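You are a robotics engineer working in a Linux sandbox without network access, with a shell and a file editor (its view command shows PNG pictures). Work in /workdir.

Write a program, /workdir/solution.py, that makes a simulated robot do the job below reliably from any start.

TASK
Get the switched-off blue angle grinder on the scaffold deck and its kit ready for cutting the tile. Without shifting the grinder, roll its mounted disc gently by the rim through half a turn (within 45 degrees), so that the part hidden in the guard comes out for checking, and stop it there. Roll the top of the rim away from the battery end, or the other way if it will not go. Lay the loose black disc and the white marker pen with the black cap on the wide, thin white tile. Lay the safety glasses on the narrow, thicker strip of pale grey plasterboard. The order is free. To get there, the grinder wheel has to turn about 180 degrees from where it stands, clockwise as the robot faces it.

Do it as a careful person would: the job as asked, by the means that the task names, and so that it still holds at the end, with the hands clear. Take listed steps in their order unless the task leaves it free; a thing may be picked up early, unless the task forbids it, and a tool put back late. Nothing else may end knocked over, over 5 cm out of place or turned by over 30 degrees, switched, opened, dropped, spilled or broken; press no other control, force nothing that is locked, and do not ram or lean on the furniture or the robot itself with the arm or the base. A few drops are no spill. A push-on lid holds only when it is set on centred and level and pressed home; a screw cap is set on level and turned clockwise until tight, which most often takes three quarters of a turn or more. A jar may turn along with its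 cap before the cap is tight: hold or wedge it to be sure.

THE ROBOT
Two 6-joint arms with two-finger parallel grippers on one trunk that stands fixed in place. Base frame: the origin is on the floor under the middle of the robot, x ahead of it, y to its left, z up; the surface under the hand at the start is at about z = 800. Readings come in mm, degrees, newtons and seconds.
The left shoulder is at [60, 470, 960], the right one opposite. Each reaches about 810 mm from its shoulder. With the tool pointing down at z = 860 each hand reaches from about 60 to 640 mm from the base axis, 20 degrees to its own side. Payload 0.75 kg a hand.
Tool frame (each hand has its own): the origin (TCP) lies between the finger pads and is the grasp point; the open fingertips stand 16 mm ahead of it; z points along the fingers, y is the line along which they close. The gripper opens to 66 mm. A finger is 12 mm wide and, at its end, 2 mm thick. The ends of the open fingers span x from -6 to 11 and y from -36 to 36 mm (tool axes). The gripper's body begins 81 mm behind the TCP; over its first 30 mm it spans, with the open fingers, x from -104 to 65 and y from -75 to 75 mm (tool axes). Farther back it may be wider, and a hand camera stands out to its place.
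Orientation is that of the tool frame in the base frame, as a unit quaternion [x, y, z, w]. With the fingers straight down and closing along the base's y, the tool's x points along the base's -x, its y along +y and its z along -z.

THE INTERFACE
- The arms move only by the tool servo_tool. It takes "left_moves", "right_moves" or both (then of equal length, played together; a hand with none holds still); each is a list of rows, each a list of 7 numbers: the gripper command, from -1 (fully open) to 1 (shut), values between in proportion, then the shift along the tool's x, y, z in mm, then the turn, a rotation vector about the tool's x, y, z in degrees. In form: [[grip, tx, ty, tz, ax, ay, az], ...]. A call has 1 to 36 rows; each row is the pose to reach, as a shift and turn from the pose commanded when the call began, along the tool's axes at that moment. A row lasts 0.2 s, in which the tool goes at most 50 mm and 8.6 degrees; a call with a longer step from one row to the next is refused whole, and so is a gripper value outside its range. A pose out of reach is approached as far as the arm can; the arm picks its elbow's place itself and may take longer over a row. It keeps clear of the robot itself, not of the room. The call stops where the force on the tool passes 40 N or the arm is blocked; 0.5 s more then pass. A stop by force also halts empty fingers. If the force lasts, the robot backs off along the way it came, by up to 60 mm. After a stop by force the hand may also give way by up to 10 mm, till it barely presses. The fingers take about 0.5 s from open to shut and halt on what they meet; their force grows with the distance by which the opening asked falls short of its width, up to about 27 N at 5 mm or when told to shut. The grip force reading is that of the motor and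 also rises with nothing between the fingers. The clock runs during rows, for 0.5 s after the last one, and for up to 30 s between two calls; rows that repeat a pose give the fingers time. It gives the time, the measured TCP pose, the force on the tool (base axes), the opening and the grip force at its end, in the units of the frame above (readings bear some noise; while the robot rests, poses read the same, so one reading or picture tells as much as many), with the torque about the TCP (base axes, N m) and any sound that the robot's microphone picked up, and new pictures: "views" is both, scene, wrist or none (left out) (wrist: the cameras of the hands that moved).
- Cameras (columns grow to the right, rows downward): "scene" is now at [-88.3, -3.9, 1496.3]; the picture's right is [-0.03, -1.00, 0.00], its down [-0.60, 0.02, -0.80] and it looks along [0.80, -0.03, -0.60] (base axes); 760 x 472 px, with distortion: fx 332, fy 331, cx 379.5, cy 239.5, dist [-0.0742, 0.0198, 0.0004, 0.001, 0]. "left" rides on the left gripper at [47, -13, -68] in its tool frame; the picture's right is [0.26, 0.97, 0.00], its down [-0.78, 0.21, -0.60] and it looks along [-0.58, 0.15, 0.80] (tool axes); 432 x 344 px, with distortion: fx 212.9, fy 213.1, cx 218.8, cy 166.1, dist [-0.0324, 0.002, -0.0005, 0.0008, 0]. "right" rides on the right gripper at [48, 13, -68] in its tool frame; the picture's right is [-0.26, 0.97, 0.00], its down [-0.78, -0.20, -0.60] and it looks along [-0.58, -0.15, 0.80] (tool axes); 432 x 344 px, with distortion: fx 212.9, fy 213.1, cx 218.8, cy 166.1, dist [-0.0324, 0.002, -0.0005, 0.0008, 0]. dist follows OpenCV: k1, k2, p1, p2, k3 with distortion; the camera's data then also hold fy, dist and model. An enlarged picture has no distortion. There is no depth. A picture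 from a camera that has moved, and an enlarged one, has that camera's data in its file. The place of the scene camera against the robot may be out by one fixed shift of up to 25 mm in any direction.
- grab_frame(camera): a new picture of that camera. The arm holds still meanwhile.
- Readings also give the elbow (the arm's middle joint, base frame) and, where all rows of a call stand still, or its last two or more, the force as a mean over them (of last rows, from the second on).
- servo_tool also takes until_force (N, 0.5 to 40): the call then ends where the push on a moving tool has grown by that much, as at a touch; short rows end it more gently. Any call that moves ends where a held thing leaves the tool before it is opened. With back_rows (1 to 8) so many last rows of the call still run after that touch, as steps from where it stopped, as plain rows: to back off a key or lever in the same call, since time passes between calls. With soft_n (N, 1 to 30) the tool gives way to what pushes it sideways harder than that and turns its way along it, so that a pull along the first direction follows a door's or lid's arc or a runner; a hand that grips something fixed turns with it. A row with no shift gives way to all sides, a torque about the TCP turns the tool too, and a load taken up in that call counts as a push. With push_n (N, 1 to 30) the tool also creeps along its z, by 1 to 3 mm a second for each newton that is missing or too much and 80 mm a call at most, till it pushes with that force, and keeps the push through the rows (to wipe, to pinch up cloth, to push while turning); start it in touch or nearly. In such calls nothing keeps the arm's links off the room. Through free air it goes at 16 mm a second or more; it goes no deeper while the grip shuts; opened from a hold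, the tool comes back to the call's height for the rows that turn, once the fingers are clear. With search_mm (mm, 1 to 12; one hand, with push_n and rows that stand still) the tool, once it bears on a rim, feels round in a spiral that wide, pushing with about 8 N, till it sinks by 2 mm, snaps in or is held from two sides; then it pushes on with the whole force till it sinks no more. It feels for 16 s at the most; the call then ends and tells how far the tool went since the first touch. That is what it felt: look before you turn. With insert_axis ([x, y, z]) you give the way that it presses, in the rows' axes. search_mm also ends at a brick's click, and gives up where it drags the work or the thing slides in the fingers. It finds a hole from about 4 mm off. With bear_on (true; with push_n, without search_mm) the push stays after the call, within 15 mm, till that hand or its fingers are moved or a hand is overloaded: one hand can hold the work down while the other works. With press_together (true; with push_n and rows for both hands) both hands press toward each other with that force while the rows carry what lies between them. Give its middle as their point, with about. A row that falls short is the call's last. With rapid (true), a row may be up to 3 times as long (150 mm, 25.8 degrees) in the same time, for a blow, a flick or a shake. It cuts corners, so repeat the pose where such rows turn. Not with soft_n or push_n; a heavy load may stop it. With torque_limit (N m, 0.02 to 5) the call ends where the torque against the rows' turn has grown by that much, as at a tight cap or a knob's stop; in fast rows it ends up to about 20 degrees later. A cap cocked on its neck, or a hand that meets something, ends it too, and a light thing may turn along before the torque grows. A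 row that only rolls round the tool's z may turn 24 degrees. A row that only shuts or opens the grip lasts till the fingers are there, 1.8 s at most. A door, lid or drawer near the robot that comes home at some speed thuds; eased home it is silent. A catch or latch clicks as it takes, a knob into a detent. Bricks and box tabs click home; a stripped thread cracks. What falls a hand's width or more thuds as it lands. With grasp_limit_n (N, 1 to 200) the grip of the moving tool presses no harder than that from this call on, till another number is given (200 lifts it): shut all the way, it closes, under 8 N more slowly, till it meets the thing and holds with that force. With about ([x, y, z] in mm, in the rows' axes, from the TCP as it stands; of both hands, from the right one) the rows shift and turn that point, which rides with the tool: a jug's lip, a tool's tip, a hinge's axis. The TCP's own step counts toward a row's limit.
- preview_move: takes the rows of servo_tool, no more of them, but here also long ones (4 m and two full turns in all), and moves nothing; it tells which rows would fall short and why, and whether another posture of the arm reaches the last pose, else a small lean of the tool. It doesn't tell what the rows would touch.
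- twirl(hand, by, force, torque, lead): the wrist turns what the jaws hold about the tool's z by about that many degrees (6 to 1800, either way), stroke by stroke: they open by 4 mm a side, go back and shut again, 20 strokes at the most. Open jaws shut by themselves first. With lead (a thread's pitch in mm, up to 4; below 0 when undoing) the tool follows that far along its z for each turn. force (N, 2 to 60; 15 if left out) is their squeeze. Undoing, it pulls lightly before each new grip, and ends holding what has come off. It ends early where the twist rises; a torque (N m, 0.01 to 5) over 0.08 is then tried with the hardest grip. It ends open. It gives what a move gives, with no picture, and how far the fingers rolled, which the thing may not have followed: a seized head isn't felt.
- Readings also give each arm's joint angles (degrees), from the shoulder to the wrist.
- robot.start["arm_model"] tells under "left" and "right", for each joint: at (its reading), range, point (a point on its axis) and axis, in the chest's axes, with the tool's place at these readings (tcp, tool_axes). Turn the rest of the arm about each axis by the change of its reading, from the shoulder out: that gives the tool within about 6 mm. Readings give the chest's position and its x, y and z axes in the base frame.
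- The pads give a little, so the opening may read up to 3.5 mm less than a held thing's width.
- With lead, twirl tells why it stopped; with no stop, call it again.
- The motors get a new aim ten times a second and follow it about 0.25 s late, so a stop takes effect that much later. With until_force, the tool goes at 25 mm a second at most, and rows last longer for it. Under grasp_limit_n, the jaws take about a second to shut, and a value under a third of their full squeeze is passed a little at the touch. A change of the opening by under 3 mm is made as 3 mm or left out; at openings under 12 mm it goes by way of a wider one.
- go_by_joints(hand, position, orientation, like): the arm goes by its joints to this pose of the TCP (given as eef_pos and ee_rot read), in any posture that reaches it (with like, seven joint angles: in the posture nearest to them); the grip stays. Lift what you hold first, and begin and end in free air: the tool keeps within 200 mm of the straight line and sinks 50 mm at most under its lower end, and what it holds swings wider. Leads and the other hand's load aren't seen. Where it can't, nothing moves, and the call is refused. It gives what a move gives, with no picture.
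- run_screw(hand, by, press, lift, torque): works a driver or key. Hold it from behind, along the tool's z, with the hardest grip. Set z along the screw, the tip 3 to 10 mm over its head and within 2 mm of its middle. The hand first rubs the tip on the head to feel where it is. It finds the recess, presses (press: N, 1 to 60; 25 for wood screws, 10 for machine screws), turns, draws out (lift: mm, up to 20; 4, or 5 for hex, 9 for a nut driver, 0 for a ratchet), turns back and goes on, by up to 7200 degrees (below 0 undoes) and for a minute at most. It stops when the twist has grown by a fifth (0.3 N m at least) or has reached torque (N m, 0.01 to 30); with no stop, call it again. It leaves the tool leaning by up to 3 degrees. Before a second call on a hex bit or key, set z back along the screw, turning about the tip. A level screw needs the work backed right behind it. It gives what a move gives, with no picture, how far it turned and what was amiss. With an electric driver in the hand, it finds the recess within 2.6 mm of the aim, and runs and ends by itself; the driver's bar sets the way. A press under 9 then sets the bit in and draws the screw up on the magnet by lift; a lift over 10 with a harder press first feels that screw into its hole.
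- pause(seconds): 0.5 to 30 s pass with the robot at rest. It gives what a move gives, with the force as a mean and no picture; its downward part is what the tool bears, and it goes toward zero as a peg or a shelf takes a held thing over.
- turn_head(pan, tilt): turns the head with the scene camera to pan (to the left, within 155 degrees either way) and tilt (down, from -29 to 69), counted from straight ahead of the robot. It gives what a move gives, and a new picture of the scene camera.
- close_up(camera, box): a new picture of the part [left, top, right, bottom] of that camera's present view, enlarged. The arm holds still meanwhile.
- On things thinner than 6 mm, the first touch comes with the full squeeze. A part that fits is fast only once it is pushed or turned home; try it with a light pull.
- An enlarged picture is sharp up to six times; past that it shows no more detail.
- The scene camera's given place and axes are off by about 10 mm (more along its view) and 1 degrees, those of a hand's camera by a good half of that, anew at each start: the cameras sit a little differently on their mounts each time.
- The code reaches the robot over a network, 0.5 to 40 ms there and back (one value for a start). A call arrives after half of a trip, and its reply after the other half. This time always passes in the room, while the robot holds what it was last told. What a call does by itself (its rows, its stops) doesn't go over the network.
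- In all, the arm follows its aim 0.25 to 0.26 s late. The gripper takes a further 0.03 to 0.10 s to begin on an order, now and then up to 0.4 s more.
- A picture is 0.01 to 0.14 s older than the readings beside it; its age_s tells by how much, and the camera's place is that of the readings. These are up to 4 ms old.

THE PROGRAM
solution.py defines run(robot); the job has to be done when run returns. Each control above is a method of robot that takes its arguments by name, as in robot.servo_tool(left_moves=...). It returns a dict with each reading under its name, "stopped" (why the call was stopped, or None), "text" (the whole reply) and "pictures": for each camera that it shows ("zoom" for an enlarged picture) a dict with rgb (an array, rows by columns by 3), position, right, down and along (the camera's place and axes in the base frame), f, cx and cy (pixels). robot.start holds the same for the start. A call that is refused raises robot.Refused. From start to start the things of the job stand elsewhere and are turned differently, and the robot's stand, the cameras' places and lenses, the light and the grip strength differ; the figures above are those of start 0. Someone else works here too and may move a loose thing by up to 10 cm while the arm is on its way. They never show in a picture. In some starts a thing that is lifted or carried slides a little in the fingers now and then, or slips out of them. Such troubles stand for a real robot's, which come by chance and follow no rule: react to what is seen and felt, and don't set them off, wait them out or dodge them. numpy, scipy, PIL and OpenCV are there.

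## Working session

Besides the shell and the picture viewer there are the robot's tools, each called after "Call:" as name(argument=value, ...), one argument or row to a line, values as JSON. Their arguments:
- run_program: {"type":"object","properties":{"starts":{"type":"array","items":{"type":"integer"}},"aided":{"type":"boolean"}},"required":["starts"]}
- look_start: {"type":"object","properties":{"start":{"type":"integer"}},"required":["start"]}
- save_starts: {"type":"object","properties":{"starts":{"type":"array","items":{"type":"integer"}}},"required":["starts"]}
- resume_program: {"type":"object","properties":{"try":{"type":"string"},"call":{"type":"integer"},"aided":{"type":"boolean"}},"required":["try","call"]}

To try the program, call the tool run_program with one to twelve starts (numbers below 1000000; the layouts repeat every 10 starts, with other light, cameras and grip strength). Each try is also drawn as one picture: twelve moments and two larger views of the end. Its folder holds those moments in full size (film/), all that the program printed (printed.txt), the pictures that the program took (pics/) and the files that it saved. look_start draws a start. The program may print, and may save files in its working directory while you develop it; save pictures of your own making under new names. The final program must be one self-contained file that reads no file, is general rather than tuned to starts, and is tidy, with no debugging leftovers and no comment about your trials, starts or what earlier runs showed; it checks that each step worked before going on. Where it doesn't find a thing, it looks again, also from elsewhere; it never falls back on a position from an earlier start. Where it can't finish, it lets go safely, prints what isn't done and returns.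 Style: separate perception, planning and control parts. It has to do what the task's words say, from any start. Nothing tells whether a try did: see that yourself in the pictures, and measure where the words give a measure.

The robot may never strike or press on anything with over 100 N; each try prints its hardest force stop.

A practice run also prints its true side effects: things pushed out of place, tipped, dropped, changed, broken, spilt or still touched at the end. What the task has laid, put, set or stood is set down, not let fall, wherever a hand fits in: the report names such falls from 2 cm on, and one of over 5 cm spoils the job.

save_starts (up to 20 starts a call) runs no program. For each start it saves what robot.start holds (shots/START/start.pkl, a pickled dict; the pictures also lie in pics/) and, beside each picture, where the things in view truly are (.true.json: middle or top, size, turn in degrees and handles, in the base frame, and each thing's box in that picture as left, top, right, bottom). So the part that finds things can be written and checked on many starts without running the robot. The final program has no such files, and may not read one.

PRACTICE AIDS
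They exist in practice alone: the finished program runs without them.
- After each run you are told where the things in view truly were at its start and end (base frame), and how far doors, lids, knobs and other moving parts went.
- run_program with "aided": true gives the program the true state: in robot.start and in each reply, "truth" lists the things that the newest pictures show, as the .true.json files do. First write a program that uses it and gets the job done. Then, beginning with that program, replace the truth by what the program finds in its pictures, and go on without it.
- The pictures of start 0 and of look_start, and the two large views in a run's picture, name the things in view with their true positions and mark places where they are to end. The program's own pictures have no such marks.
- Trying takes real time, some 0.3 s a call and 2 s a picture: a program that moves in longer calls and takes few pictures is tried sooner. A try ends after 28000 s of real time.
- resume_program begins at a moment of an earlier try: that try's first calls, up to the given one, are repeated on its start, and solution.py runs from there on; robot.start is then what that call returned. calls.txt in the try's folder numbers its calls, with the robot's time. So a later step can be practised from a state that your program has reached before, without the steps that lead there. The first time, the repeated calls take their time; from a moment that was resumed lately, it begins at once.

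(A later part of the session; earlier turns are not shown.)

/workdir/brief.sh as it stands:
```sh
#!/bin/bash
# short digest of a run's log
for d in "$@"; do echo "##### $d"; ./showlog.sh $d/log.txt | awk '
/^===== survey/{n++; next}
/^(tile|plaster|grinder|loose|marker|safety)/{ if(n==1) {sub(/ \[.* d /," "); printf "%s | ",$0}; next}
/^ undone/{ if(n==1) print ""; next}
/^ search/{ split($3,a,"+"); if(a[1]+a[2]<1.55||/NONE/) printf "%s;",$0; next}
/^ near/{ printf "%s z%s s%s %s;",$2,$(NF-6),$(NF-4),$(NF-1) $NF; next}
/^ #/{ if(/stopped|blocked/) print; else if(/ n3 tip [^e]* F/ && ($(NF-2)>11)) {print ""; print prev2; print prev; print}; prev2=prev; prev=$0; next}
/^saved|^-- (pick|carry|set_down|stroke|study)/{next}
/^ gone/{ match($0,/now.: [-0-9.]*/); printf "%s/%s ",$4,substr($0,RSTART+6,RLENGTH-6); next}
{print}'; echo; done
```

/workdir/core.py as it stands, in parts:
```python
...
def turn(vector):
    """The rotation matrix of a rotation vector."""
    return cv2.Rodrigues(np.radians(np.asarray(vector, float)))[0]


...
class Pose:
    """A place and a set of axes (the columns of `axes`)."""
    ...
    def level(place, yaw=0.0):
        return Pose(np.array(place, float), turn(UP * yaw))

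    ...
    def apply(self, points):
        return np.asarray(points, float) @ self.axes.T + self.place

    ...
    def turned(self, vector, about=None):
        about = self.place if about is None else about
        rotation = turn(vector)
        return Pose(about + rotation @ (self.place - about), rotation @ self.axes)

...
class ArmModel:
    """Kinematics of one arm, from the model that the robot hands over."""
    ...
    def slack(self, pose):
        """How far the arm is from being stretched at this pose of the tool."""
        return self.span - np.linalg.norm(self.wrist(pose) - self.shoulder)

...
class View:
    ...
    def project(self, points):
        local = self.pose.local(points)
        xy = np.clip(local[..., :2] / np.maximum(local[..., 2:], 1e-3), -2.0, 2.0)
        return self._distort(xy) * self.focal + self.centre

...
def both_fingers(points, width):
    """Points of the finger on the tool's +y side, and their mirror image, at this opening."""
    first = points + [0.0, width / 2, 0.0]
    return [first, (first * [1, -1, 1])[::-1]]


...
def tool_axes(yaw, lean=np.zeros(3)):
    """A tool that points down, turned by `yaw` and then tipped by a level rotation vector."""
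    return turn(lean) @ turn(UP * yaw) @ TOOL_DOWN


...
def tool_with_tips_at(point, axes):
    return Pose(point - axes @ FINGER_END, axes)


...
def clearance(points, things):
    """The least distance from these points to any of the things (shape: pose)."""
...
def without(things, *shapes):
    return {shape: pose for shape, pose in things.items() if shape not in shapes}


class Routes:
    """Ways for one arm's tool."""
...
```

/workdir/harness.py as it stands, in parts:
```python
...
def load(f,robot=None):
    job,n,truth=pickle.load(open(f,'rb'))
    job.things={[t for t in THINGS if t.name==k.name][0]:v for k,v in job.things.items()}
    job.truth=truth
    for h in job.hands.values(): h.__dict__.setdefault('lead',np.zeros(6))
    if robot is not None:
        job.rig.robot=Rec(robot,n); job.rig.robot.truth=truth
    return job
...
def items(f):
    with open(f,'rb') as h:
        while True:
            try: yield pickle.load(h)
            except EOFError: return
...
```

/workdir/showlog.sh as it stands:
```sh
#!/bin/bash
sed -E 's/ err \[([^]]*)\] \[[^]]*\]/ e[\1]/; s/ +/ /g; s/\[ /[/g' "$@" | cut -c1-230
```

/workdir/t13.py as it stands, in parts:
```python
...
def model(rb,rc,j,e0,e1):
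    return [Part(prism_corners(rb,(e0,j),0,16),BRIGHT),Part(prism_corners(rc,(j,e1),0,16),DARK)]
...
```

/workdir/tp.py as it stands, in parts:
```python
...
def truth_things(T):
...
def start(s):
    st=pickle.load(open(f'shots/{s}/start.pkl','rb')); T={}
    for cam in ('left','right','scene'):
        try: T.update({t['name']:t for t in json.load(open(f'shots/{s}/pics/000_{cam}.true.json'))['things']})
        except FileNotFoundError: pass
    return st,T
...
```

Call:
run_program(
  starts=[24,25,26,27],
  aided=true,
)

```text
start 24: the program ran to its end; ended at 513 s after 278 calls; force stops 0; side effects: none; picture: runs/019_start24/film.png
truly, at the start (base frame, mm): grinder wheel middle [435.0, -248.0, 851.0], turned to -0.0 degrees (shut 0.0, open 360.0); grinding disc middle [522.0, -377.0, 803.0], turned 30.0 degrees; wall tile middle [384.0, 0.0, 803.0], turned -2.0 degrees; marker pen middle [636.0, -109.0, 809.0], turned -162.0 degrees; safety glasses middle [371.0, 262.0, 813.0], turned 99.0 degrees; plasterboard strip middle [623.0, 78.0, 810.0], turned -122.0 degrees; angle grinder switch middle [344.0, -348.0, 877.0], turned to -0.0 degrees (shut 0.0, open 60.0); angle grinder middle [346.0, -367.0, 836.0], turned 67.0 degrees; battery pack middle [286.0, -473.0, 845.0], turned 67.0 degrees; steel square middle [610.0, -14.0, 802.0], turned -22.0 degrees; pack A catch middle [266.0, -522.0, 844.0], turned to -0.0 degrees (shut 0.0, open 28.0); tape measure middle [655.0, -404.0, 818.0], turned -40.0 degrees
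truly, at the end (base frame, mm): grinder wheel middle [436.0, -248.0, 851.0], turned to 180.7 degrees (shut 0.0, open 360.0); grinding disc middle [366.0, 31.0, 810.0], turned 176.0 degrees; wall tile middle [384.0, -3.0, 803.0], turned -2.0 degrees; marker pen middle [380.0, -74.0, 816.0], turned 179.0 degrees; safety glasses middle [614.0, 83.0, 829.0], turned 58.0 degrees; plasterboard strip middle [623.0, 78.0, 810.0], turned -122.0 degrees; pack A catch middle [266.0, -521.0, 844.0], turned to -0.0 degrees (shut 0.0, open 28.0); battery pack middle [287.0, -473.0, 845.0], turned 66.0 degrees; angle grinder switch middle [345.0, -348.0, 877.0], turned to -0.0 degrees (shut 0.0, open 60.0); angle grinder middle [347.0, -368.0, 836.0], turned 66.0 degrees; cordless screwdriver chuck middle [546.0, 528.0, 824.0], turned to -0.0 degrees (shut 0.0, open 360.0); long stud offcut middle [464.0, 713.0, 815.0], turned -89.0 degrees; screwdriver direction switch middle [618.0, 481.0, 855.0], turned to -0.0 degrees (shut 0.0, open 60.0); cordless screwdriver run button middle [625.0, 507.0, 824.0], slid to -0.0 (shut 0.0, open 4.0); cordless screwdriver middle [644.0, 493.0, 824.0], turned 144.0 degrees; carpenter pencil middle [630.0, -650.0, 803.0], turned 0.0 degrees
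truly, parts that move: grinder wheel turns from 0 (shut) to 360 (open) degrees: -0 at the start, -0.4 to 180.7 on the way, 180.7 at the end; angle grinder switch turns from 0 (shut) to 60 (open) degrees: -0 at the start, -0 to -0 on the way, -0 at the end; pack A catch turns from 0 (shut) to 28 (open) degrees: -0 at the start, -0 to -0 on the way, -0 at the end; cordless screwdriver chuck turns from 0 (shut) to 360 (open) degrees: -0 at the start, -0 to -0 on the way, -0 at the end; screwdriver direction switch turns from 0 (shut) to 60 (open) degrees: -0 at the start, -0 to -0 on the way, -0 at the end; cordless screwdriver run button slides from 0 (shut) to 4 (open) mm: -0 at the start, -0 to -0 on the way, -0 at the end
Setback: the right arm stopped in row 5 (right hand): the held thing left the tool; the commanded pose is now the measured one.
Setback: the right arm stopped in row 1 (right hand): the held thing left the tool; the commanded pose is now the measured one.
Done: all three things are laid, and the wheel has turned by 179 degrees.

start 25: the program ran to its end; ended at 443 s after 235 calls; force stops 0; side effects: none; picture: runs/019_start25/film.png
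truly, at the start (base frame, mm): grinder wheel middle [485.0, -148.0, 851.0], turned to -0.0 degrees (shut 0.0, open 360.0); grinding disc middle [572.0, -277.0, 803.0], turned 30.0 degrees; wall tile middle [412.0, 116.0, 803.0], turned -85.0 degrees; marker pen middle [647.0, -111.0, 809.0], turned 37.0 degrees; safety glasses middle [417.0, 320.0, 813.0], turned 124.0 degrees; plasterboard strip middle [673.0, 178.0, 810.0], turned -122.0 degrees; angle grinder switch middle [394.0, -248.0, 877.0], turned to -0.0 degrees (shut 0.0, open 60.0); angle grinder middle [396.0, -267.0, 836.0], turned 67.0 degrees; battery pack middle [336.0, -373.0, 845.0], turned 67.0 degrees; pack A catch middle [316.0, -422.0, 844.0], turned to -0.0 degrees (shut 0.0, open 28.0); steel square middle [660.0, 86.0, 802.0], turned -22.0 degrees
truly, at the end (base frame, mm): grinder wheel middle [484.0, -148.0, 851.0], turned to 188.7 degrees (shut 0.0, open 360.0); grinding disc middle [375.0, 99.0, 810.0], turned -33.0 degrees; wall tile middle [408.0, 116.0, 803.0], turned -85.0 degrees; marker pen middle [467.0, 116.0, 816.0], turned 80.0 degrees; safety glasses middle [663.0, 180.0, 829.0], turned 63.0 degrees; plasterboard strip middle [673.0, 178.0, 810.0], turned -122.0 degrees; pack A catch middle [316.0, -422.0, 844.0], turned to -0.0 degrees (shut 0.0, open 28.0); battery pack middle [336.0, -373.0, 845.0], turned 67.0 degrees; angle grinder switch middle [394.0, -248.0, 877.0], turned to -0.0 degrees (shut 0.0, open 60.0); angle grinder middle [396.0, -267.0, 836.0], turned 67.0 degrees; cordless screwdriver chuck middle [596.0, 628.0, 824.0], turned to -0.0 degrees (shut 0.0, open 360.0); long stud offcut middle [514.0, 813.0, 815.0], turned -89.0 degrees; screwdriver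 direction switch middle [668.0, 581.0, 855.0], turned to -0.0 degrees (shut 0.0, open 60.0)
truly, parts that move: grinder wheel turns from 0 (shut) to 360 (open) degrees: -0 at the start, -0 to 188.7 on the way, 188.7 at the end; angle grinder switch turns from 0 (shut) to 60 (open) degrees: -0 at the start, -0 to -0 on the way, -0 at the end; pack A catch turns from 0 (shut) to 28 (open) degrees: -0 at the start, -0 to -0 on the way, -0 at the end; cordless screwdriver chuck turns from 0 (shut) to 360 (open) degrees: -0 at the start, -0 to -0 on the way, -0 at the end; screwdriver direction switch turns from 0 (shut) to 60 (open) degrees: -0 at the start, -0 to -0 on the way, -0 at the end
Done: all three things are laid, and the wheel has turned by 180 degrees.

start 26: the program ran to its end; ended at 470 s after 240 calls; force stops 0; side effects: none; picture: runs/019_start26/film.png
truly, at the start (base frame, mm): grinder wheel middle [435.0, -98.0, 851.0], turned to -0.0 degrees (shut 0.0, open 360.0); grinding disc middle [522.0, -227.0, 803.0], turned 30.0 degrees; wall tile middle [354.0, 133.0, 803.0], turned -95.0 degrees; marker pen middle [574.0, 23.0, 809.0], turned 43.0 degrees; safety glasses middle [362.0, 343.0, 813.0], turned -54.0 degrees; plasterboard strip middle [623.0, 228.0, 810.0], turned -122.0 degrees; angle grinder switch middle [344.0, -198.0, 877.0], turned to -0.0 degrees (shut 0.0, open 60.0); angle grinder middle [346.0, -217.0, 836.0], turned 67.0 degrees; battery pack middle [286.0, -323.0, 845.0], turned 67.0 degrees; pack A catch middle [266.0, -372.0, 844.0], turned to -0.0 degrees (shut 0.0, open 28.0); tape measure middle [655.0, -254.0, 818.0], turned -40.0 degrees; steel square middle [610.0, 136.0, 802.0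], turned -22.0 degrees
truly, at the end (base frame, mm): grinder wheel middle [436.0, -98.0, 851.0], turned to 189.8 degrees (shut 0.0, open 360.0); grinding disc middle [322.0, 120.0, 810.0], turned 31.0 degrees; wall tile middle [351.0, 133.0, 803.0], turned -95.0 degrees; marker pen middle [424.0, 122.0, 816.0], turned 85.0 degrees; safety glasses middle [620.0, 233.0, 829.0], turned 55.0 degrees; plasterboard strip middle [623.0, 228.0, 810.0], turned -122.0 degrees; pack A catch middle [266.0, -371.0, 844.0], turned to -0.0 degrees (shut 0.0, open 28.0); battery pack middle [287.0, -323.0, 845.0], turned 66.0 degrees; cordless screwdriver chuck middle [546.0, 678.0, 824.0], turned to -0.0 degrees (shut 0.0, open 360.0); screwdriver direction switch middle [618.0, 631.0, 855.0], turned to -0.0 degrees (shut 0.0, open 60.0); angle grinder switch middle [345.0, -199.0, 877.0], turned to -0.0 degrees (shut 0.0, open 60.0); carpenter pencil middle [630.0, -500.0, 803.0], turned 0.0 degrees; cordless screwdriver middle [644.0, 643.0, 824.0], turned 144.0 degrees; angle grinder middle [347.0, -218.0, 836.0], turned 66.0 degrees
truly, parts that move: grinder wheel turns from 0 (shut) to 360 (open) degrees: -0 at the start, -2.7 to 189.8 on the way, 189.8 at the end; angle grinder switch turns from 0 (shut) to 60 (open) degrees: -0 at the start, -0 to -0 on the way, -0 at the end; pack A catch turns from 0 (shut) to 28 (open) degrees: -0 at the start, -0 to -0 on the way, -0 at the end; cordless screwdriver chuck turns from 0 (shut) to 360 (open) degrees: -0 at the start, -0 to -0 on the way, -0 at the end; screwdriver direction switch turns from 0 (shut) to 60 (open) degrees: -0 at the start, -0 to -0 on the way, -0 at the end
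Setback: the loose disc is not where it was.
Done: all three things are laid, and the wheel has turned by 182 degrees.

start 27: the program ran to its end; ended at 520 s after 278 calls; force stops 4, the hardest at 40 N; side effects: none; picture: runs/019_start27/film.png
truly, at the start (base frame, mm): grinder wheel middle [435.0, -198.0, 851.0], turned to -0.0 degrees (shut 0.0, open 360.0); grinding disc middle [522.0, -327.0, 803.0], turned 30.0 degrees; wall tile middle [359.0, 5.0, 803.0], turned 11.0 degrees; marker pen middle [595.0, -166.0, 809.0], turned 14.0 degrees; safety glasses middle [333.0, 276.0, 813.0], turned 122.0 degrees; plasterboard strip middle [623.0, 128.0, 810.0], turned -122.0 degrees; angle grinder switch middle [344.0, -298.0, 877.0], turned to -0.0 degrees (shut 0.0, open 60.0); angle grinder middle [346.0, -317.0, 836.0], turned 67.0 degrees; steel square middle [610.0, 36.0, 802.0], turned -22.0 degrees; battery pack middle [286.0, -423.0, 845.0], turned 67.0 degrees; pack A catch middle [266.0, -472.0, 844.0], turned to -0.0 degrees (shut 0.0, open 28.0)
truly, at the end (base frame, mm): grinder wheel middle [435.0, -198.0, 851.0], turned to 184.0 degrees (shut 0.0, open 360.0); grinding disc middle [355.0, 42.0, 810.0], turned 30.0 degrees; wall tile middle [360.0, 11.0, 803.0], turned 11.0 degrees; marker pen middle [377.0, -63.0, 816.0], turned -169.0 degrees; safety glasses middle [612.0, 137.0, 829.0], turned 56.0 degrees; plasterboard strip middle [623.0, 128.0, 810.0], turned -122.0 degrees; pack A catch middle [266.0, -472.0, 844.0], turned to -0.0 degrees (shut 0.0, open 28.0); battery pack middle [286.0, -423.0, 845.0], turned 67.0 degrees; angle grinder switch middle [345.0, -298.0, 877.0], turned to -0.0 degrees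 (shut 0.0, open 60.0); cordless screwdriver chuck middle [546.0, 578.0, 824.0], turned to -0.0 degrees (shut 0.0, open 360.0); angle grinder middle [346.0, -317.0, 836.0], turned 67.0 degrees; long stud offcut middle [464.0, 763.0, 815.0], turned -89.0 degrees; screwdriver direction switch middle [618.0, 531.0, 855.0], turned to -0.0 degrees (shut 0.0, open 60.0); cordless screwdriver run button middle [625.0, 557.0, 824.0], slid to -0.0 (shut 0.0, open 4.0); carpenter pencil middle [630.0, -600.0, 803.0], turned 0.0 degrees; cordless screwdriver middle [644.0, 543.0, 824.0], turned 144.0 degrees
truly, parts that move: grinder wheel turns from 0 (shut) to 360 (open) degrees: -0 at the start, -0.3 to 184 on the way, 184 at the end; angle grinder switch turns from 0 (shut) to 60 (open) degrees: -0 at the start, -0 to -0 on the way, -0 at the end; pack A catch turns from 0 (shut) to 28 (open) degrees: -0 at the start, -0 to -0 on the way, -0 at the end; cordless screwdriver chuck turns from 0 (shut) to 360 (open) degrees: -0 at the start, -0 to -0 on the way, -0 at the end; screwdriver direction switch turns from 0 (shut) to 60 (open) degrees: -0 at the start, -0 to -0 on the way, -0 at the end; cordless screwdriver run button slides from 0 (shut) to 4 (open) mm: -0 at the start, -0 to -0 on the way, -0 at the end
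Setback: the loose disc is not where it was.
Setback: the loose disc is not between the fingers.
Done: all three things are laid, and the wheel has turned by 178 degrees.
```

```bash
cd /workdir; ./brief.sh runs/019_start24 runs/019_start27 | cut -c1-420
```

```text
##### runs/019_start24
tile [-0.6 1.8] | plasterboard strip [6.9 2.7] | grinder [-0. 1.5] | loose disc [2.2 0.7] | marker pen [4.2 1.8] | safety glasses [-1.1 1. ] | 
-- see_to loose disc
tile z805.6 s0.96 [-1.96.3];loose z800.3 s0.94 [-0.11.4];loose z800.8 s0.92 [-0.11.4];loose z801.4 s1.00 [0.11.1];
 #66 r n2 tip [530.5 -408. 802. ] e[0.8 0.5 5.3] F [-6. 1. 14.] w 61.8 0.0 slack 125 
 #67 r n1 tip [531.1 -410.7 801.7] e[1.3 -2.2 1.7] F [-16. -3. 13.] w 54.6 2.0 slack 124 
 #68 r n3 tip [531. -410.6 801.7] F [-17. -3. 12.] w 48.2 33.2 slack 124 
 #71 r n5 tip [528. -308.1 836.5] e[0. -1. 0.2] F [7. 4. 3.] w 0.0 25.2 slack 98 stopped in row 5 (right hand): the held thing left the tool; the commanded pose is now the measured one
 SETBACK in carry : the right arm stopped in row 5 (right hand): the held thing left the tool; the commanded pose is now the measured one
 SETBACK in see_to : the right arm stopped in row 5 (right hand): the held thing left the tool; the commanded pose is now the measured one
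-- let_go
 search grind 0.86+0.64 0.69+0.53 0.68+0.59 ; search loose 0.81+0.40 0.75+0.69 0.63+0.35 ;-- see_to loose disc
tile z800.3 s0.80 [-0.21.4];loose z800.3 s0.98 [0.31.3];loose z800.2 s0.98 [0.21.2];loose z800.8 s0.98 [0.31.1];
 #94 r n2 tip [543.8 -333.1 801.3] e[1. -0.4 5.2] F [-19. -5. 11.] w 61.6 0.0 slack 96 
 #95 r n1 tip [544.4 -333.9 801.5] e[1.6 -1.1 2.2] F [-5. -4. 16.] w 54.3 2.2 slack 96 
 #96 r n3 tip [544.8 -333.8 801.5] F [-11. -6. 14.] w 48.2 33.0 slack 97 
 #99 r n5 tip [548.2 -282.6 837.7] e[-0.8 -61. 0.5] F [-1. 0. 0.] w 0.0 26.0 slack 72 stopped in row 1 (right hand): the held thing left the tool; the commanded pose is now the measured one
 SETBACK in carry : the right arm stopped in row 1 (right hand): the held thing left the tool; the commanded pose is now the measured one
 SETBACK in see_to : the right arm stopped in row 1 (right hand): the held thing left the tool; the commanded pose is now the measured one
-- let_go
 search grind 0.86+0.65 0.69+0.57 0.69+0.52 ; search loose 0.81+0.43 0.77+0.72 0.59+0.38 ;-- see_to loose disc
tile z799.7 s0.89 [-1.71.3];loose z800.3 s0.86 [1.0.3];loose z800.2 s0.89 [1.10.4];loose z800.4 s0.91 [0.80.3];
 #125 r n2 tip [528.8 -231.1 801. ] e[0.7 -0.2 5.3] F [-18. -10. 11.] w 62.0 0.1 slack 73 
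 #126 r n1 tip [528.9 -229.8 801.2] e[0.8 1.1 2.2] F [0. 0. 16.] w 54.1 0.2 slack 73 
 #127 r n3 tip [529. -229.9 801.2] F [-19. -11. 12.] w 48.0 32.7 slack 72 
 search loose 0.81+0.47 0.80+1.00 0.57+0.36 ;-- see_to marker pen
tile z799.7 s0.99 [0.41.3];marke z800.0 s0.85 [2.52.2];marke z800.0 s0.84 [2.12.7];marke z800.0 s0.85 [1.82.5];
 #163 r n2 tip [641.5 -104.7 805.2] e[0.3 0.7 2.8] F [-21. -14. 6.] w 37.8 0.0 slack 35 
 #164 r n1 tip [643. -106.5 804.9] e[1.9 -1.1 1.8] F [-21. -18. 6.] w 24.0 0.1 slack 34 
 #165 r n3 tip [643.3 -106.5 805. ] F [-22. -16. 4.] w 16.5 33.0 slack 34 
 search loose 0.82+0.44 0.79+1.00 0.57+0.46 ;-- see_to safety glasses
plast z805.5 s0.99 [-2.41.5];safet z799.5 s0.83 [-3.11.3];safet z799.8 s0.87 [-3.60.7];safet z800.0 s0.89 [-3.40.8];
 #197 l n3 tip [387.6 278.8 819.7] e[-0.6 0.1 -0.1] F [-5. 4. 6.] w 24.2 0.1 slack 301 
 #198 l n2 tip [391.1 280.8 815.1] e[-0.8 1.1 -0.2] F [-9. 6. 4.] w 24.2 0.0 slack 300 
 #199 l n3 tip [392. 280.1 814.9] F [-6. 6. 6.] w 4.6 13.1 slack 299 
 search plast 0.70+0.84 0.57+0.57 0.55+0.51 ; search loose 0.80+0.43 0.79+1.00 0.56+0.41 ;-- see_to grinder
grind z799.2 s0.93 [-0.52.1];36.6/36.7 73.6/74.6 110.5/111.6 148.2/150.1 179.0/180.7  search plast 0.70+0.84 0.58+0.56 0.56+0.53 ; search loose 0.81+0.46 0.78+1.00 0.58+0.30 ;
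##### runs/019_start27
 search tile 0.94+0.52 0.56+0.46 0.55+0.50 ;tile [2. 0.4] | plasterboard strip [14.2 1.5] | grinder [5.1 -1.7] | loose disc [7.6 -4. ] | marker pen [8.8 -2.4] | safety glasses [3.7 1.5] | 
-- see_to loose disc
tile z800.8 s0.94 [3.9-1.3];loose z799.6 s0.86 [3.3-2.6];loose z800.1 s0.90 [2.7-2.3];loose z799.5 s0.29 [41.111.8]; SETBACK in pick : the loose disc is not where it was
 SETBACK in see_to : the loose disc is not where it was
-- let_go
-- see_to loose disc
tile z800.7 s0.94 [1.8-1.6];loose z799.7 s1.00 [1.6-2.3];loose z799.8 s1.00 [1.1-2.4];loose z799.9 s1.00 [1.5-2.2]; #86 r n3 tip [475.8 -377.3 800.7] F [-0. 2. 0.] w 57.2 2.2 slack 172 stopped in row 1 (right hand): the force on the tool passed its limit at 40 N (the readings are from after the stop); the commanded pose is now the measured one
 SETBACK in pick : the loose disc is not between the fingers
 SETBACK in see_to : the loose disc is not between the fingers
-- let_go
-- see_to loose disc
tile z800.8 s0.97 [2.-1.5];loose z799.3 s0.98 [2.4-2.9];loose z799.5 s1.00 [1.8-3.1];loose zsup sn49 -3.];
 #110 r n2 tip [446.3 -374.3 799.9] e[1.1 0. 4.8] F [-7. -1. 18.] w 60.5 0.1 slack 202 
 #111 r n1 tip [446.3 -374.3 799.9] e[1.1 0. 2. ] F [5. -0. 23.] w 57.6 8.0 slack 202 
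 #112 r n3 tip [446.1 -374.6 799.8] F [-1. -0. 24.] w 48.4 21.5 slack 202 
 #118 r n5 tip [550.1 -94. 834.9] e[12.4 -14.3 -6.1] F [-1. -1. 1.] w 48.4 21.5 slack 18 stopped in row 5 (right hand): the force on the tool passed its limit at 40 N (the readings are from after the stop); the commanded pose is n
 #121 r n4 tip [480.4 -34.8 836.1] e[31.2 -26.8 -2.8] F [-2. -2. 2.] w 48.2 21.9 slack 18 stopped in row 3 (right hand): the force on the tool passed its limit at 40 N (the readings are from after the stop); the commanded pose is 
 #123 r n4 tip [406.5 27.6 833.9] e[1. -0.7 -5.5] F [-8. -11. -0.] w 48.2 21.5 slack 17 stopped in row 4 (right hand): the force on the tool passed its limit at 40 N (the readings are from after the stop); the commanded pose is no
-- see_to marker pen
tile zsup sn87 -3.];marke z800.0 s0.76 [6.-2.1];marke z800.0 s0.69 [6.2-2.1];marke z800.0 s0.78 [7.3-1.5];
 #155 r n2 tip [604.7 -166.3 802.7] e[0.7 0.8 5.4] F [-13. -6. 13.] w 37.4 0.0 slack 31 
 #156 r n1 tip [604.8 -165.9 803. ] e[0.8 1.2 2.3] F [-24. -12. 8.] w 25.3 2.6 slack 29 
 #157 r n3 tip [605.6 -165.4 802.8] F [15. 10. 16.] w 16.7 21.8 slack 30 
 search tile 0.65+0.83 0.57+0.36 0.57+0.43 ;-- see_to safety glasses
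plast z808.8 s0.89 [-0.81.7];safet z800.6 s0.90 [-0.9-0.7];safet zsup sn62 -1.];safet z800.0 s0.88 [-0.2-0.4];
 #195 l n3 tip [344.6 299.1 818.7] e[-0.7 1.1 -0.9] F [-3. 2. 5.] w 24.0 0.1 slack 287 
 #196 l n2 tip [348.4 300.1 815.4] e[0.4 -0.1 0.7] F [-1. -0. 6.] w 24.0 0.0 slack 287 
 #197 l n3 tip [349.6 300.7 815.1] F [-0. 1. 7.] w 4.4 12.9 slack 287 
 search plast 0.70+0.84 0.58+0.45 0.56+0.42 ;-- see_to grinder
grind z798.8 s1.00 [1.8-1.3];35.5/35.9 71.7/73.5 106.9/109.7 143.0/147.6 178.5/184.0  search plast 0.71+0.84 0.58+0.46 0.56+0.45 ;
```

```bash
cd /workdir; ./showlog.sh runs/019_start27/log.txt | awk '/#8[0-9] |#10[5-9] |#11[0-9] |#12[0-9] |#13[0-2] /' | cut -c1-150; cat showlog.sh; cat runs/019_start27/printed.txt | head; sed -n 84,88p runs/019_start27/calls.txt
```

```text
 #80 r n2 tip [476.7 -380.3 818.1] e[-0.2 0.4 -0.1] F [1. -0. 5.] w 62.0 0.1 slack 168 
 #81 r n2 tip [477.2 -380.2 812.9] e[0.3 0.5 0.7] F [2. 1. 5.] w 62.0 0.1 slack 169 
 #82 r n2 tip [476.1 -380.7 804.9] e[-0.8 0. -0.2] F [4. 2. 6.] w 62.0 0.0 slack 172 
 #83 r n2 tip [476. -381.3 800.8] e[-0.9 -0.6 2.1] F [-16. -4. 10.] w 62.0 0.3 slack 172 
 #84 r n2 tip [476.3 -381.2 800.4] e[-0.6 -0.5 5.3] F [-10. -2. 21.] w 62.0 0.4 slack 171 
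 #85 r n1 tip [476.2 -379.6 800.3] e[-0.7 1.1 1.9] F [-15. -4. 24.] w 56.5 5.1 slack 172 
 #86 r n3 tip [475.8 -377.3 800.7] F [-0. 2. 0.] w 57.2 2.2 slack 172 stopped in row 1 (right hand): the force on the tool passed its limit at 40 N (t
 #87 r n3 tip [476.8 -379.8 800.4] F [6. -0. 2.] w 65.3 0.1 slack 172 
 #88 r n2 tip [481.6 -378.5 819.2] e[4.8 1.4 12.8] F [-2. -1. -8.] w 65.6 0.0 slack 170 
 #89 r n2 tip [477.1 -379.7 822.6] e[0.3 0.2 0.1] F [-2. 0. -10.] w 65.6 0.0 slack 168 
 #105 r n3 tip [445.7 -374. 823.8] e[0.5 0.3 -0.4] F [3. 1. 5.] w 61.6 0.1 slack 197 
 #106 r n2 tip [444.4 -374.2 818. ] e[-0.8 0.1 -0.2] F [3. 1. 6.] w 61.6 0.1 slack 201 
 #107 r n2 tip [444.2 -374.6 811.2] e[-1. -0.4 -0.9] F [-14. -4. 2.] w 61.6 0.1 slack 200 
 #108 r n2 tip [446.1 -374.6 806.3] e[0.9 -0.3 1.2] F [2. 0. 6.] w 61.6 0.2 slack 201 
 #109 r n2 tip [445.9 -374.4 800.1] e[0.7 -0.1 1.5] F [4. -0. 11.] w 61.2 0.0 slack 202 
 #110 r n2 tip [446.3 -374.3 799.9] e[1.1 0. 4.8] F [-7. -1. 18.] w 60.5 0.1 slack 202 
 #111 r n1 tip [446.3 -374.3 799.9] e[1.1 0. 2. ] F [5. -0. 23.] w 57.6 8.0 slack 202 
 #112 r n3 tip [446.1 -374.6 799.8] F [-1. -0. 24.] w 48.4 21.5 slack 202 
 #113 r n2 tip [447.5 -373.7 833.1] e[1.3 1. -3.2] F [-1. -1. -10.] w 48.4 21.8 slack 194 
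 #114 r n5 tip [489.4 -338.8 832.1] e[-2.2 -1.5 -4.2] F [-17. -6. -1.] w 48.4 21.8 slack 145 
 #115 r n5 tip [515.1 -271.6 834.6] e[1.3 -1.6 -1.6] F [-19. -9. -1.] w 48.4 22.5 slack 100 
 #116 r n5 tip [536.5 -202.6 834.7] e[0.4 0.2 -1.5] F [-24. -13. -2.] w 48.4 21.6 slack 50 
 #117 r n5 tip [545.8 -138. 837.1] e[1.4 1.5 -0.1] F [-29. -19. -2.] w 48.2 21.3 slack 16 
 #118 r n5 tip [550.1 -94. 834.9] e[12.4 -14.3 -6.1] F [-1. -1. 1.] w 48.4 21.5 slack 18 stopped in row 5 (right hand): the force on the tool passed i
 #119 r n2 tip [538.3 -81.5 834.9] e[0.6 -1.8 -6.1] F [5. 3. -6.] w 48.4 22.2 slack 19 
 #120 r n4 tip [492.7 -46.8 833.9] e[-0.5 -2.8 -5.5] F [-26. -24. -2.] w 48.2 21.4 slack 15 
 #121 r n4 tip [480.4 -34.8 836.1] e[31.2 -26.8 -2.8] F [-2. -2. 2.] w 48.2 21.9 slack 18 stopped in row 3 (right hand): the force on the tool passed 
 #122 r n4 tip [448.1 -9.7 828. ] e[-1.1 -1.6 -10.9] F [8. 11. 1.] w 48.2 21.1 slack 16 
 #123 r n4 tip [406.5 27.6 833.9] e[1. -0.7 -5.5] F [-8. -11. -0.] w 48.2 21.5 slack 17 stopped in row 4 (right hand): the force on the tool passed it
 #124 r n1 tip [405.3 26. 828.8] e[-0.2 -2.3 -10.5] F [23. 30. -4.] w 48.2 22.0 slack 18 
 #125 r n4 tip [337.6 7.4 836.5] e[1.4 0.3 0.5] F [14. 23. -5.] w 48.2 22.0 slack 47 
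 #126 r n4 tip [335.5 7.4 824.9] e[-0.7 0.2 3.1] F [-1. -1. 3.] w 48.2 21.4 slack 48 
 #127 r n3 tip [335.5 7.5 815.3] e[-0.7 0.3 1.5] F [2. 4. 5.] w 48.2 22.0 slack 50 
 #128 r n3 tip [336.1 8. 808.5] e[-0.1 0.9 1.7] F [-2. -2. 8.] w 48.2 21.5 slack 51 
 #129 r n3 tip [336.2 8. 808.5] F [-5. -7. 6.] w 61.8 0.1 slack 50 
 #130 r n2 tip [336.3 7.8 813.1] e[0.1 -0.2 -1.4] F [-4. -4. -8.] w 62.3 0.0 slack 49 
 #131 r n5 tip [337.3 9.4 833.2] e[1.1 1.4 2.7] F [8. 13. -5.] w 62.3 0.1 slack 48 
 #132 r n3 tip [335.3 6.5 857.9] e[-0.8 -1.5 -2.6] F [-1. -3. -9.] w 62.3 0.0 slack 44 
#!/bin/bash
sed -E 's/ err \[([^]]*)\] \[[^]]*\]/ e[\1]/; s/ +/ /g; s/\[ /[/g' "$@" | cut -c1-230
Setback: the loose disc is not where it was.
Setback: the loose disc is not between the fingers.
Done: all three things are laid, and the wheel has turned by 178 degrees.
84 171.6 s servo_tool
85 172.8 s servo_tool
86 173.6 s servo_tool
87 174.9 s servo_tool
88 175.8 s servo_tool
```

View /workdir/runs/019_start27/film.png

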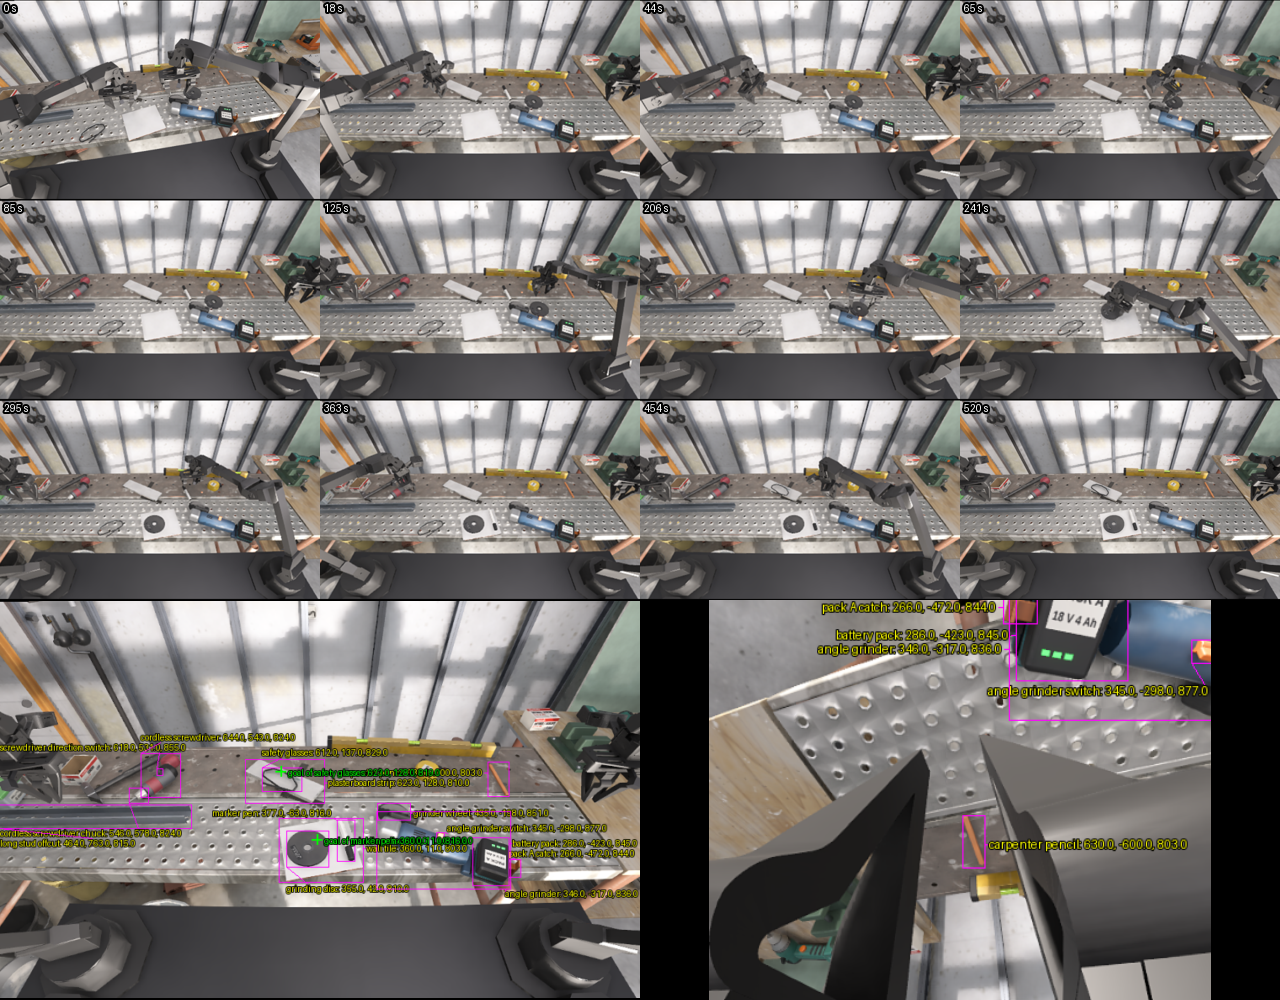

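```bash
cd /workdir; export OMP_NUM_THREADS=1; cat ov.py | head -30; cat > v1.py <<'E'
from harness import *
import sys
from ov import draw
n,views,truth=list(items(sys.argv[1]+'/surveys.pkl'))[int(sys.argv[2])]
job=load(sys.argv[1]+'/s%s.pkl'%sys.argv[2])
ims=[]
for v in views[1:2]:
    im=cv2.resize(v.rgb,None,fx=1.5,fy=1.5,interpolation=cv2.INTER_CUBIC)
    for sh,p in job.things.items():
        for part in sh.parts:
            for q in v.project(p.apply(part.points)): cv2.circle(im,tuple(int(x) for x in (q+.5)*1.5),1,(255,0,0),-1)
    ims.append(im)
cv2.imwrite('tmp/v.png',np.vstack(ims)[...,::-1])
E
python3 v1.py runs/019_start27 0; cat src/c_fit.py
```

```text
from harness import *
from dev import loadpic
from mont import mont
import glob
def draw(view,items,scale=1,spacing=2):
    im=cv2.resize(view.rgb,None,fx=scale,fy=scale,interpolation=cv2.INTER_CUBIC)
    for parts,pose in items:
      for p in parts:
        pts,*_=outline(p,parts,pose,view,spacing)
        for u in view.project(pose.apply(pts)):
            if np.abs(u).max()<3000: cv2.circle(im,tuple(np.round((u+0.5)*scale*16-8).astype(int)),14,(255,0,0) if p.look else (0,255,0),-1,cv2.LINE_AA,4)
    return im
# =============================================================================
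# Perception: fitting a shape to the edges in pictures
# =============================================================================

DARK, BRIGHT, EITHER, WIRE = "dark", "bright", "either", "wire"


@dataclass
class Part:
    """A convex piece given by its corners, or a wire or open border given by its bends.

    `look` tells how it stands out from what lies around it. A `rough` piece helps
    to find a thing and hides edges of the other pieces, but is not fitted.
    """
    points: np.ndarray
    look: str = None
    rough: bool = False
    border: bool = False
    width: float = 0.0


def box_corners(xs, ys, zs):
    return np.array([[x, y, z] for x in xs for y in ys for z in zs], float)


def prism_corners(radius, ends, axis, sides=32):
    """The corners of a many-sided prism whose ends lie along one of the three axes."""
    ring = radius * heading(np.arange(sides) * 360.0 / sides)
    return np.roll(np.concatenate([ring + UP * end for end in ends]), axis + 1, axis=1)


def rim(part, parts, pose, view, spacing):
    """Points along a part's outline in a view, and the way it runs there (both in its own frame)."""
    def flat(points):
        local = view.pose.local(pose.apply(points))
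        return (local[:, :2] / np.maximum(local[:, 2:], 1.0)).astype(np.float32)

    def contour(points):
        hull = cv2.convexHull(flat(points), returnPoints=False)[:, 0]
        return points[np.r_[hull, hull[0]]]

    corners = part.points if part.border or part.look == WIRE else contour(part.points)
    steps = np.diff(corners, axis=0)
    lengths = np.r_[0.0, np.cumsum(np.linalg.norm(steps, axis=1))]
    marks = np.arange(spacing / 2, lengths[-1], spacing)
    side = np.searchsorted(lengths, marks) - 1
    ahead = unit(steps[side])
    points = corners[side] + ahead * (marks - lengths[side])[:, None]
    margin = 2.0 / np.linalg.norm(pose.place - view.pose.place)
    for cover in (flat(contour(other.points)) for other in parts if other.rough and other is not part):
        outward = unit(np.diff(cover, axis=0))[:, ::-1] * [1, -1]
        shown = ((flat(points)[:, None] - cover[:-1]) * outward).sum(-1).max(1) > margin
        points, ahead = points[shown], ahead[shown]
    return points, ahead


def outline(part, parts, pose, view, spacing):
    """Points along a part's outline in a view (own frame), with the picture's normals and scale across it."""
    points, ahead = rim(part, parts, pose, view, spacing)
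    places, ahead = pose.apply(points), ahead @ pose.axes.T
    pixels = view.project(places)
    normals = unit(view.project(places + ahead) - pixels)[:, ::-1] * [1, -1]
    across = unit(np.cross(places - view.pose.place, ahead))
    scales = np.abs(((view.project(places + across) - pixels) * normals).sum(1))
    return points, normals, np.clip(scales, 0.1, 8.0)


def shades_along(view, pixels, normals, offsets):
    """The log brightness on lines across an outline."""
    if not hasattr(view, "shade"):
        view.shade = np.log(cv2.GaussianBlur(view.rgb.astype(np.float32).mean(-1), (0, 0), 0.6) + 10.0)
    lines = pixels[:, None] + offsets[..., None] * normals[:, None]
    beside = normals[:, None, ::-1] * [1, -1]
    return np.mean([cv2.remap(view.shade, (lines + k * beside).astype(np.float32), None, cv2.INTER_LINEAR,
                              borderMode=cv2.BORDER_REPLICATE) for k in (-1, 0, 1)], 0)


def trace(view, part, pixels, normals, scales, reach):
    """How far along its normal each outline point's edge lies (px), and how strong it is."""
    reaches = np.maximum(reach * scales, 2.0)
    shares = np.linspace(-1, 1, 2 * int(3 * reaches.mean()) + 3)
    offsets = np.outer(reaches, shares)
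    if part.look == WIRE:
        half = 0.5 * part.width * scales[:, None]
        sides = [shades_along(view, pixels, normals, offsets + k * (half + 1.5)) for k in (-1, 1)]
        core = np.mean([shades_along(view, pixels, normals, offsets + k * half) for k in (-0.7, 0, 0.7)], 0)
        strength = 0.5 * (np.minimum(*sides) + np.mean(sides, 0)) - core
    else:
        step = (shades_along(view, pixels, normals, offsets + 1.0)
                - shades_along(view, pixels, normals, offsets - 1.0))
        strength = {DARK: step, BRIGHT: -step, EITHER: np.abs(step)}[part.look]
    best = np.argmax(strength * (1 - 0.4 * shares ** 2), 1)
    return shares[best] * reaches, strength[np.arange(len(best)), best]


@dataclass
class Fit:
    """A fitted pose, and the share of the visible outline that the pictures bear out."""
    pose: Pose
    support: float
    count: int


def find_edges(parts, pose, view, reach, spacing):
    """For each visible outline point: its place on the shape, its edge pixel, normal and weight."""
    clear = view.clear(2.0 * view.pixels_per_mm(pose.place))
    found = []
    for part in (p for p in parts if not p.rough):
        points, normals, scales = outline(part, parts, pose, view, spacing)
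        pixels = view.project(pose.apply(points))
        keep = ndimage.map_coordinates(clear, pixels.T[::-1], order=0) > 0
        if keep.any():
            offsets, strength = trace(view, part, pixels[keep], normals[keep], scales[keep], reach)
            least = {DARK: 0.12, WIRE: 0.3}.get(part.look, 0.025)
            found.append(np.c_[points[keep], pixels[keep] + offsets[:, None] * normals[keep], normals[keep],
                               (strength > least) / scales[keep]])
    return np.concatenate(found) if found else np.zeros((0, 8))


def fit_shape(parts, guess, views, freedom, reaches=(6.0, 3.0, 1.5), spacing=4.0):
    """Move a shape from a guess till its outline lies on the edges in these views.

    `freedom` is how far each of three turns and three shifts may plausibly go.
    """
    def moved(change):
        change = change * freedom
        return guess.turned(change[:3]).shifted(change[3:])

    def misses(change):
        pose = moved(change)
        return np.concatenate([((view.project(pose.apply(e[:, :3])) - e[:, 3:5]) * e[:, 5:7]).sum(1) * e[:, 7]
                               for view, e in zip(views, edges)])

    change = np.zeros(6)
    for reach in reaches:
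        edges = [find_edges(parts, moved(change), view, reach, spacing) for view in views]
        seen = np.concatenate(edges)[:, 7] > 0
        if seen.sum() < 8:
            return Fit(guess, 0.0, 0)
        tolerance = max(0.2 * reach, 0.4)
        change = least_squares(lambda c: np.r_[np.arcsinh(misses(c) / tolerance), 0.7 * c], change,
                               loss="soft_l1", max_nfev=12).x
    return Fit(moved(change), float(np.mean(seen & (np.abs(misses(change)) < 1.2))), len(seen))
```

View /workdir/tmp/v.png

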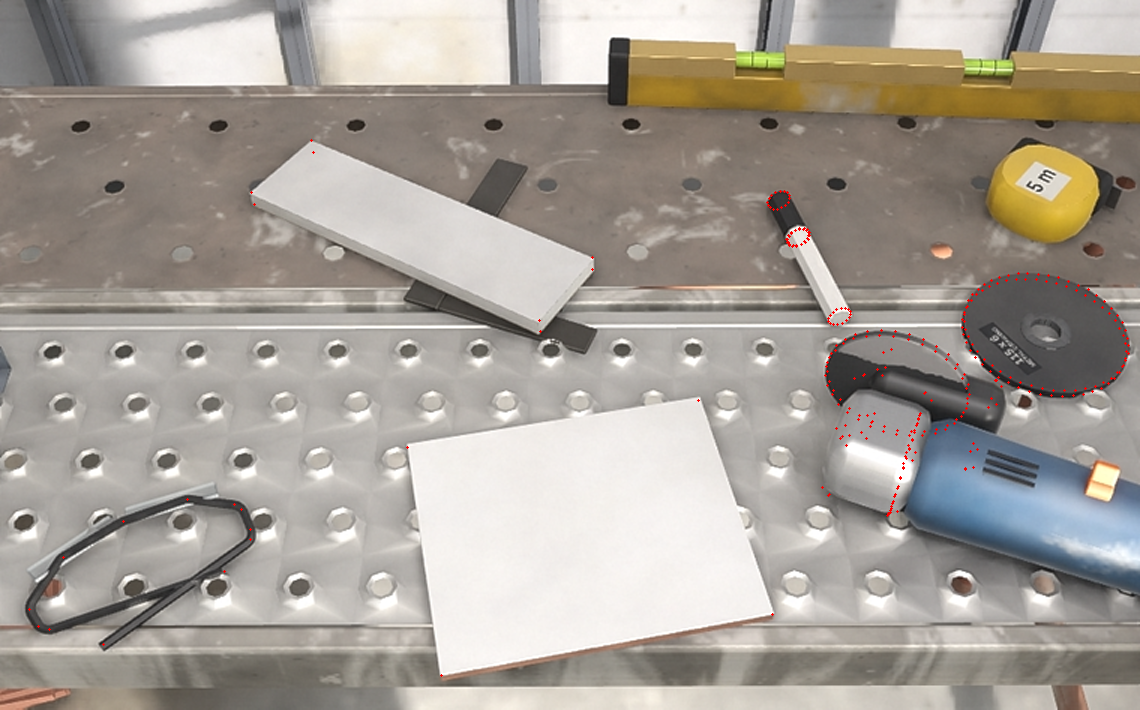

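```bash
cd /workdir; export OMP_NUM_THREADS=1; cat > tc2.py <<'E'
from tp import *
import collections
C={0:[(737,-115,41)],3:[(694,7,-148),(691,-23,-145),(705,-60,-150),(700,-18,-157)],5:[(565,-69,47),(712,-67,35)],6:[(652,29,47),(644,20,51),(649,66,40)],8:[(652,-27,24),(534,-66,23)],9:[(707,-89,147),(676,-50,151)]}
def grips(alongs):
    for flip, along, pitch, roll in itertools.product((0, 180), alongs, range(-45, 46, 5), range(-30, 31, 5)):
        axes = turn([roll, 0.0, 0.0]) @ turn([0.0, pitch, 0.0]) @ tool_axes(flip)
        depth = (PEN_RADIUS - 1.0 - np.abs(axes[2, :2]) @ [5.0, PEN_RADIUS]) / -axes[2, 2]
        if depth > 2.0:
            yield tool_with_tips_at(np.array([along, 0.0, PEN_RADIUS]) + depth * axes[:, 2], axes),roll
for s,cs in C.items():
    st,T=start(s); th=truth_things(T); routes={h:Routes(ArmModel(st,h)) for h in HANDS}
    for x,y,yaw in cs:
        pose=Pose.level([x,y,800],yaw); others=without(th,PEN,DISC); res=[]
        for skews,alongs,least in (((0,),(-48,-25,0,25,48),19),((0,),(-55,55),19),((0,),(-55,55),10),((15,-15),(-55,-25,0,25,55),19),((30,-30),(-55,-25,0,25,55),19),((45,-45),(-55,-25,0,25,55),19)):
            n=collections.Counter(); best=-99
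            for g,roll in grips(alongs):
                for sk in skews:
                    if sk and abs(roll)>10: continue
                    t=pose@g; t=t.turned(UP*sk,t.apply(FINGER_END))
                    for h,r in routes.items():
                        if r.model.slack(t)<-30 or abs(r.roll(t))>155: continue
                        body=t.apply(HAND_BODY)
                        if body[:,2].min()<818 or clearance(body,others)<10 or clearance(t.apply(np.concatenate(both_fingers(FINGER_HULL,38+abs(sk)/3))),without(others,TILE,STRIP))<3: continue
                        best=max(best,r.model.slack(t))
            res.append('%4d'%best)
        print(s,(x,y,yaw),*res,flush=True)
E
python3 tc2.py
```

```text
0 (737, -115, 41)   16   23   23   26   20   10
3 (694, 7, -148)   -9   -2   -2   -3  -13  -25
3 (691, -23, -145)   11   18   18   13    3  -11
3 (705, -60, -150)   20   27   27   23   13    0
3 (700, -18, -157)   -2    4    4    7    0   -9
5 (565, -69, 47)   28   30   30   26   15   16
5 (712, -67, 35)   18   25   25   22   12    0
6 (652, 29, 47)    9   16   16   16    6   -4
6 (644, 20, 51)   18   25   25   28   20   11
6 (649, 66, 40)   13   14   14   -7    1   19
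8 (652, -27, 24)   38   19   19   22   25   35
8 (534, -66, 23)    8    4    4   17    0   20
9 (707, -89, 147)   -4   -1   -1  -99  -11    0
9 (676, -50, 151)    1    3    3  -24   -5    5
```

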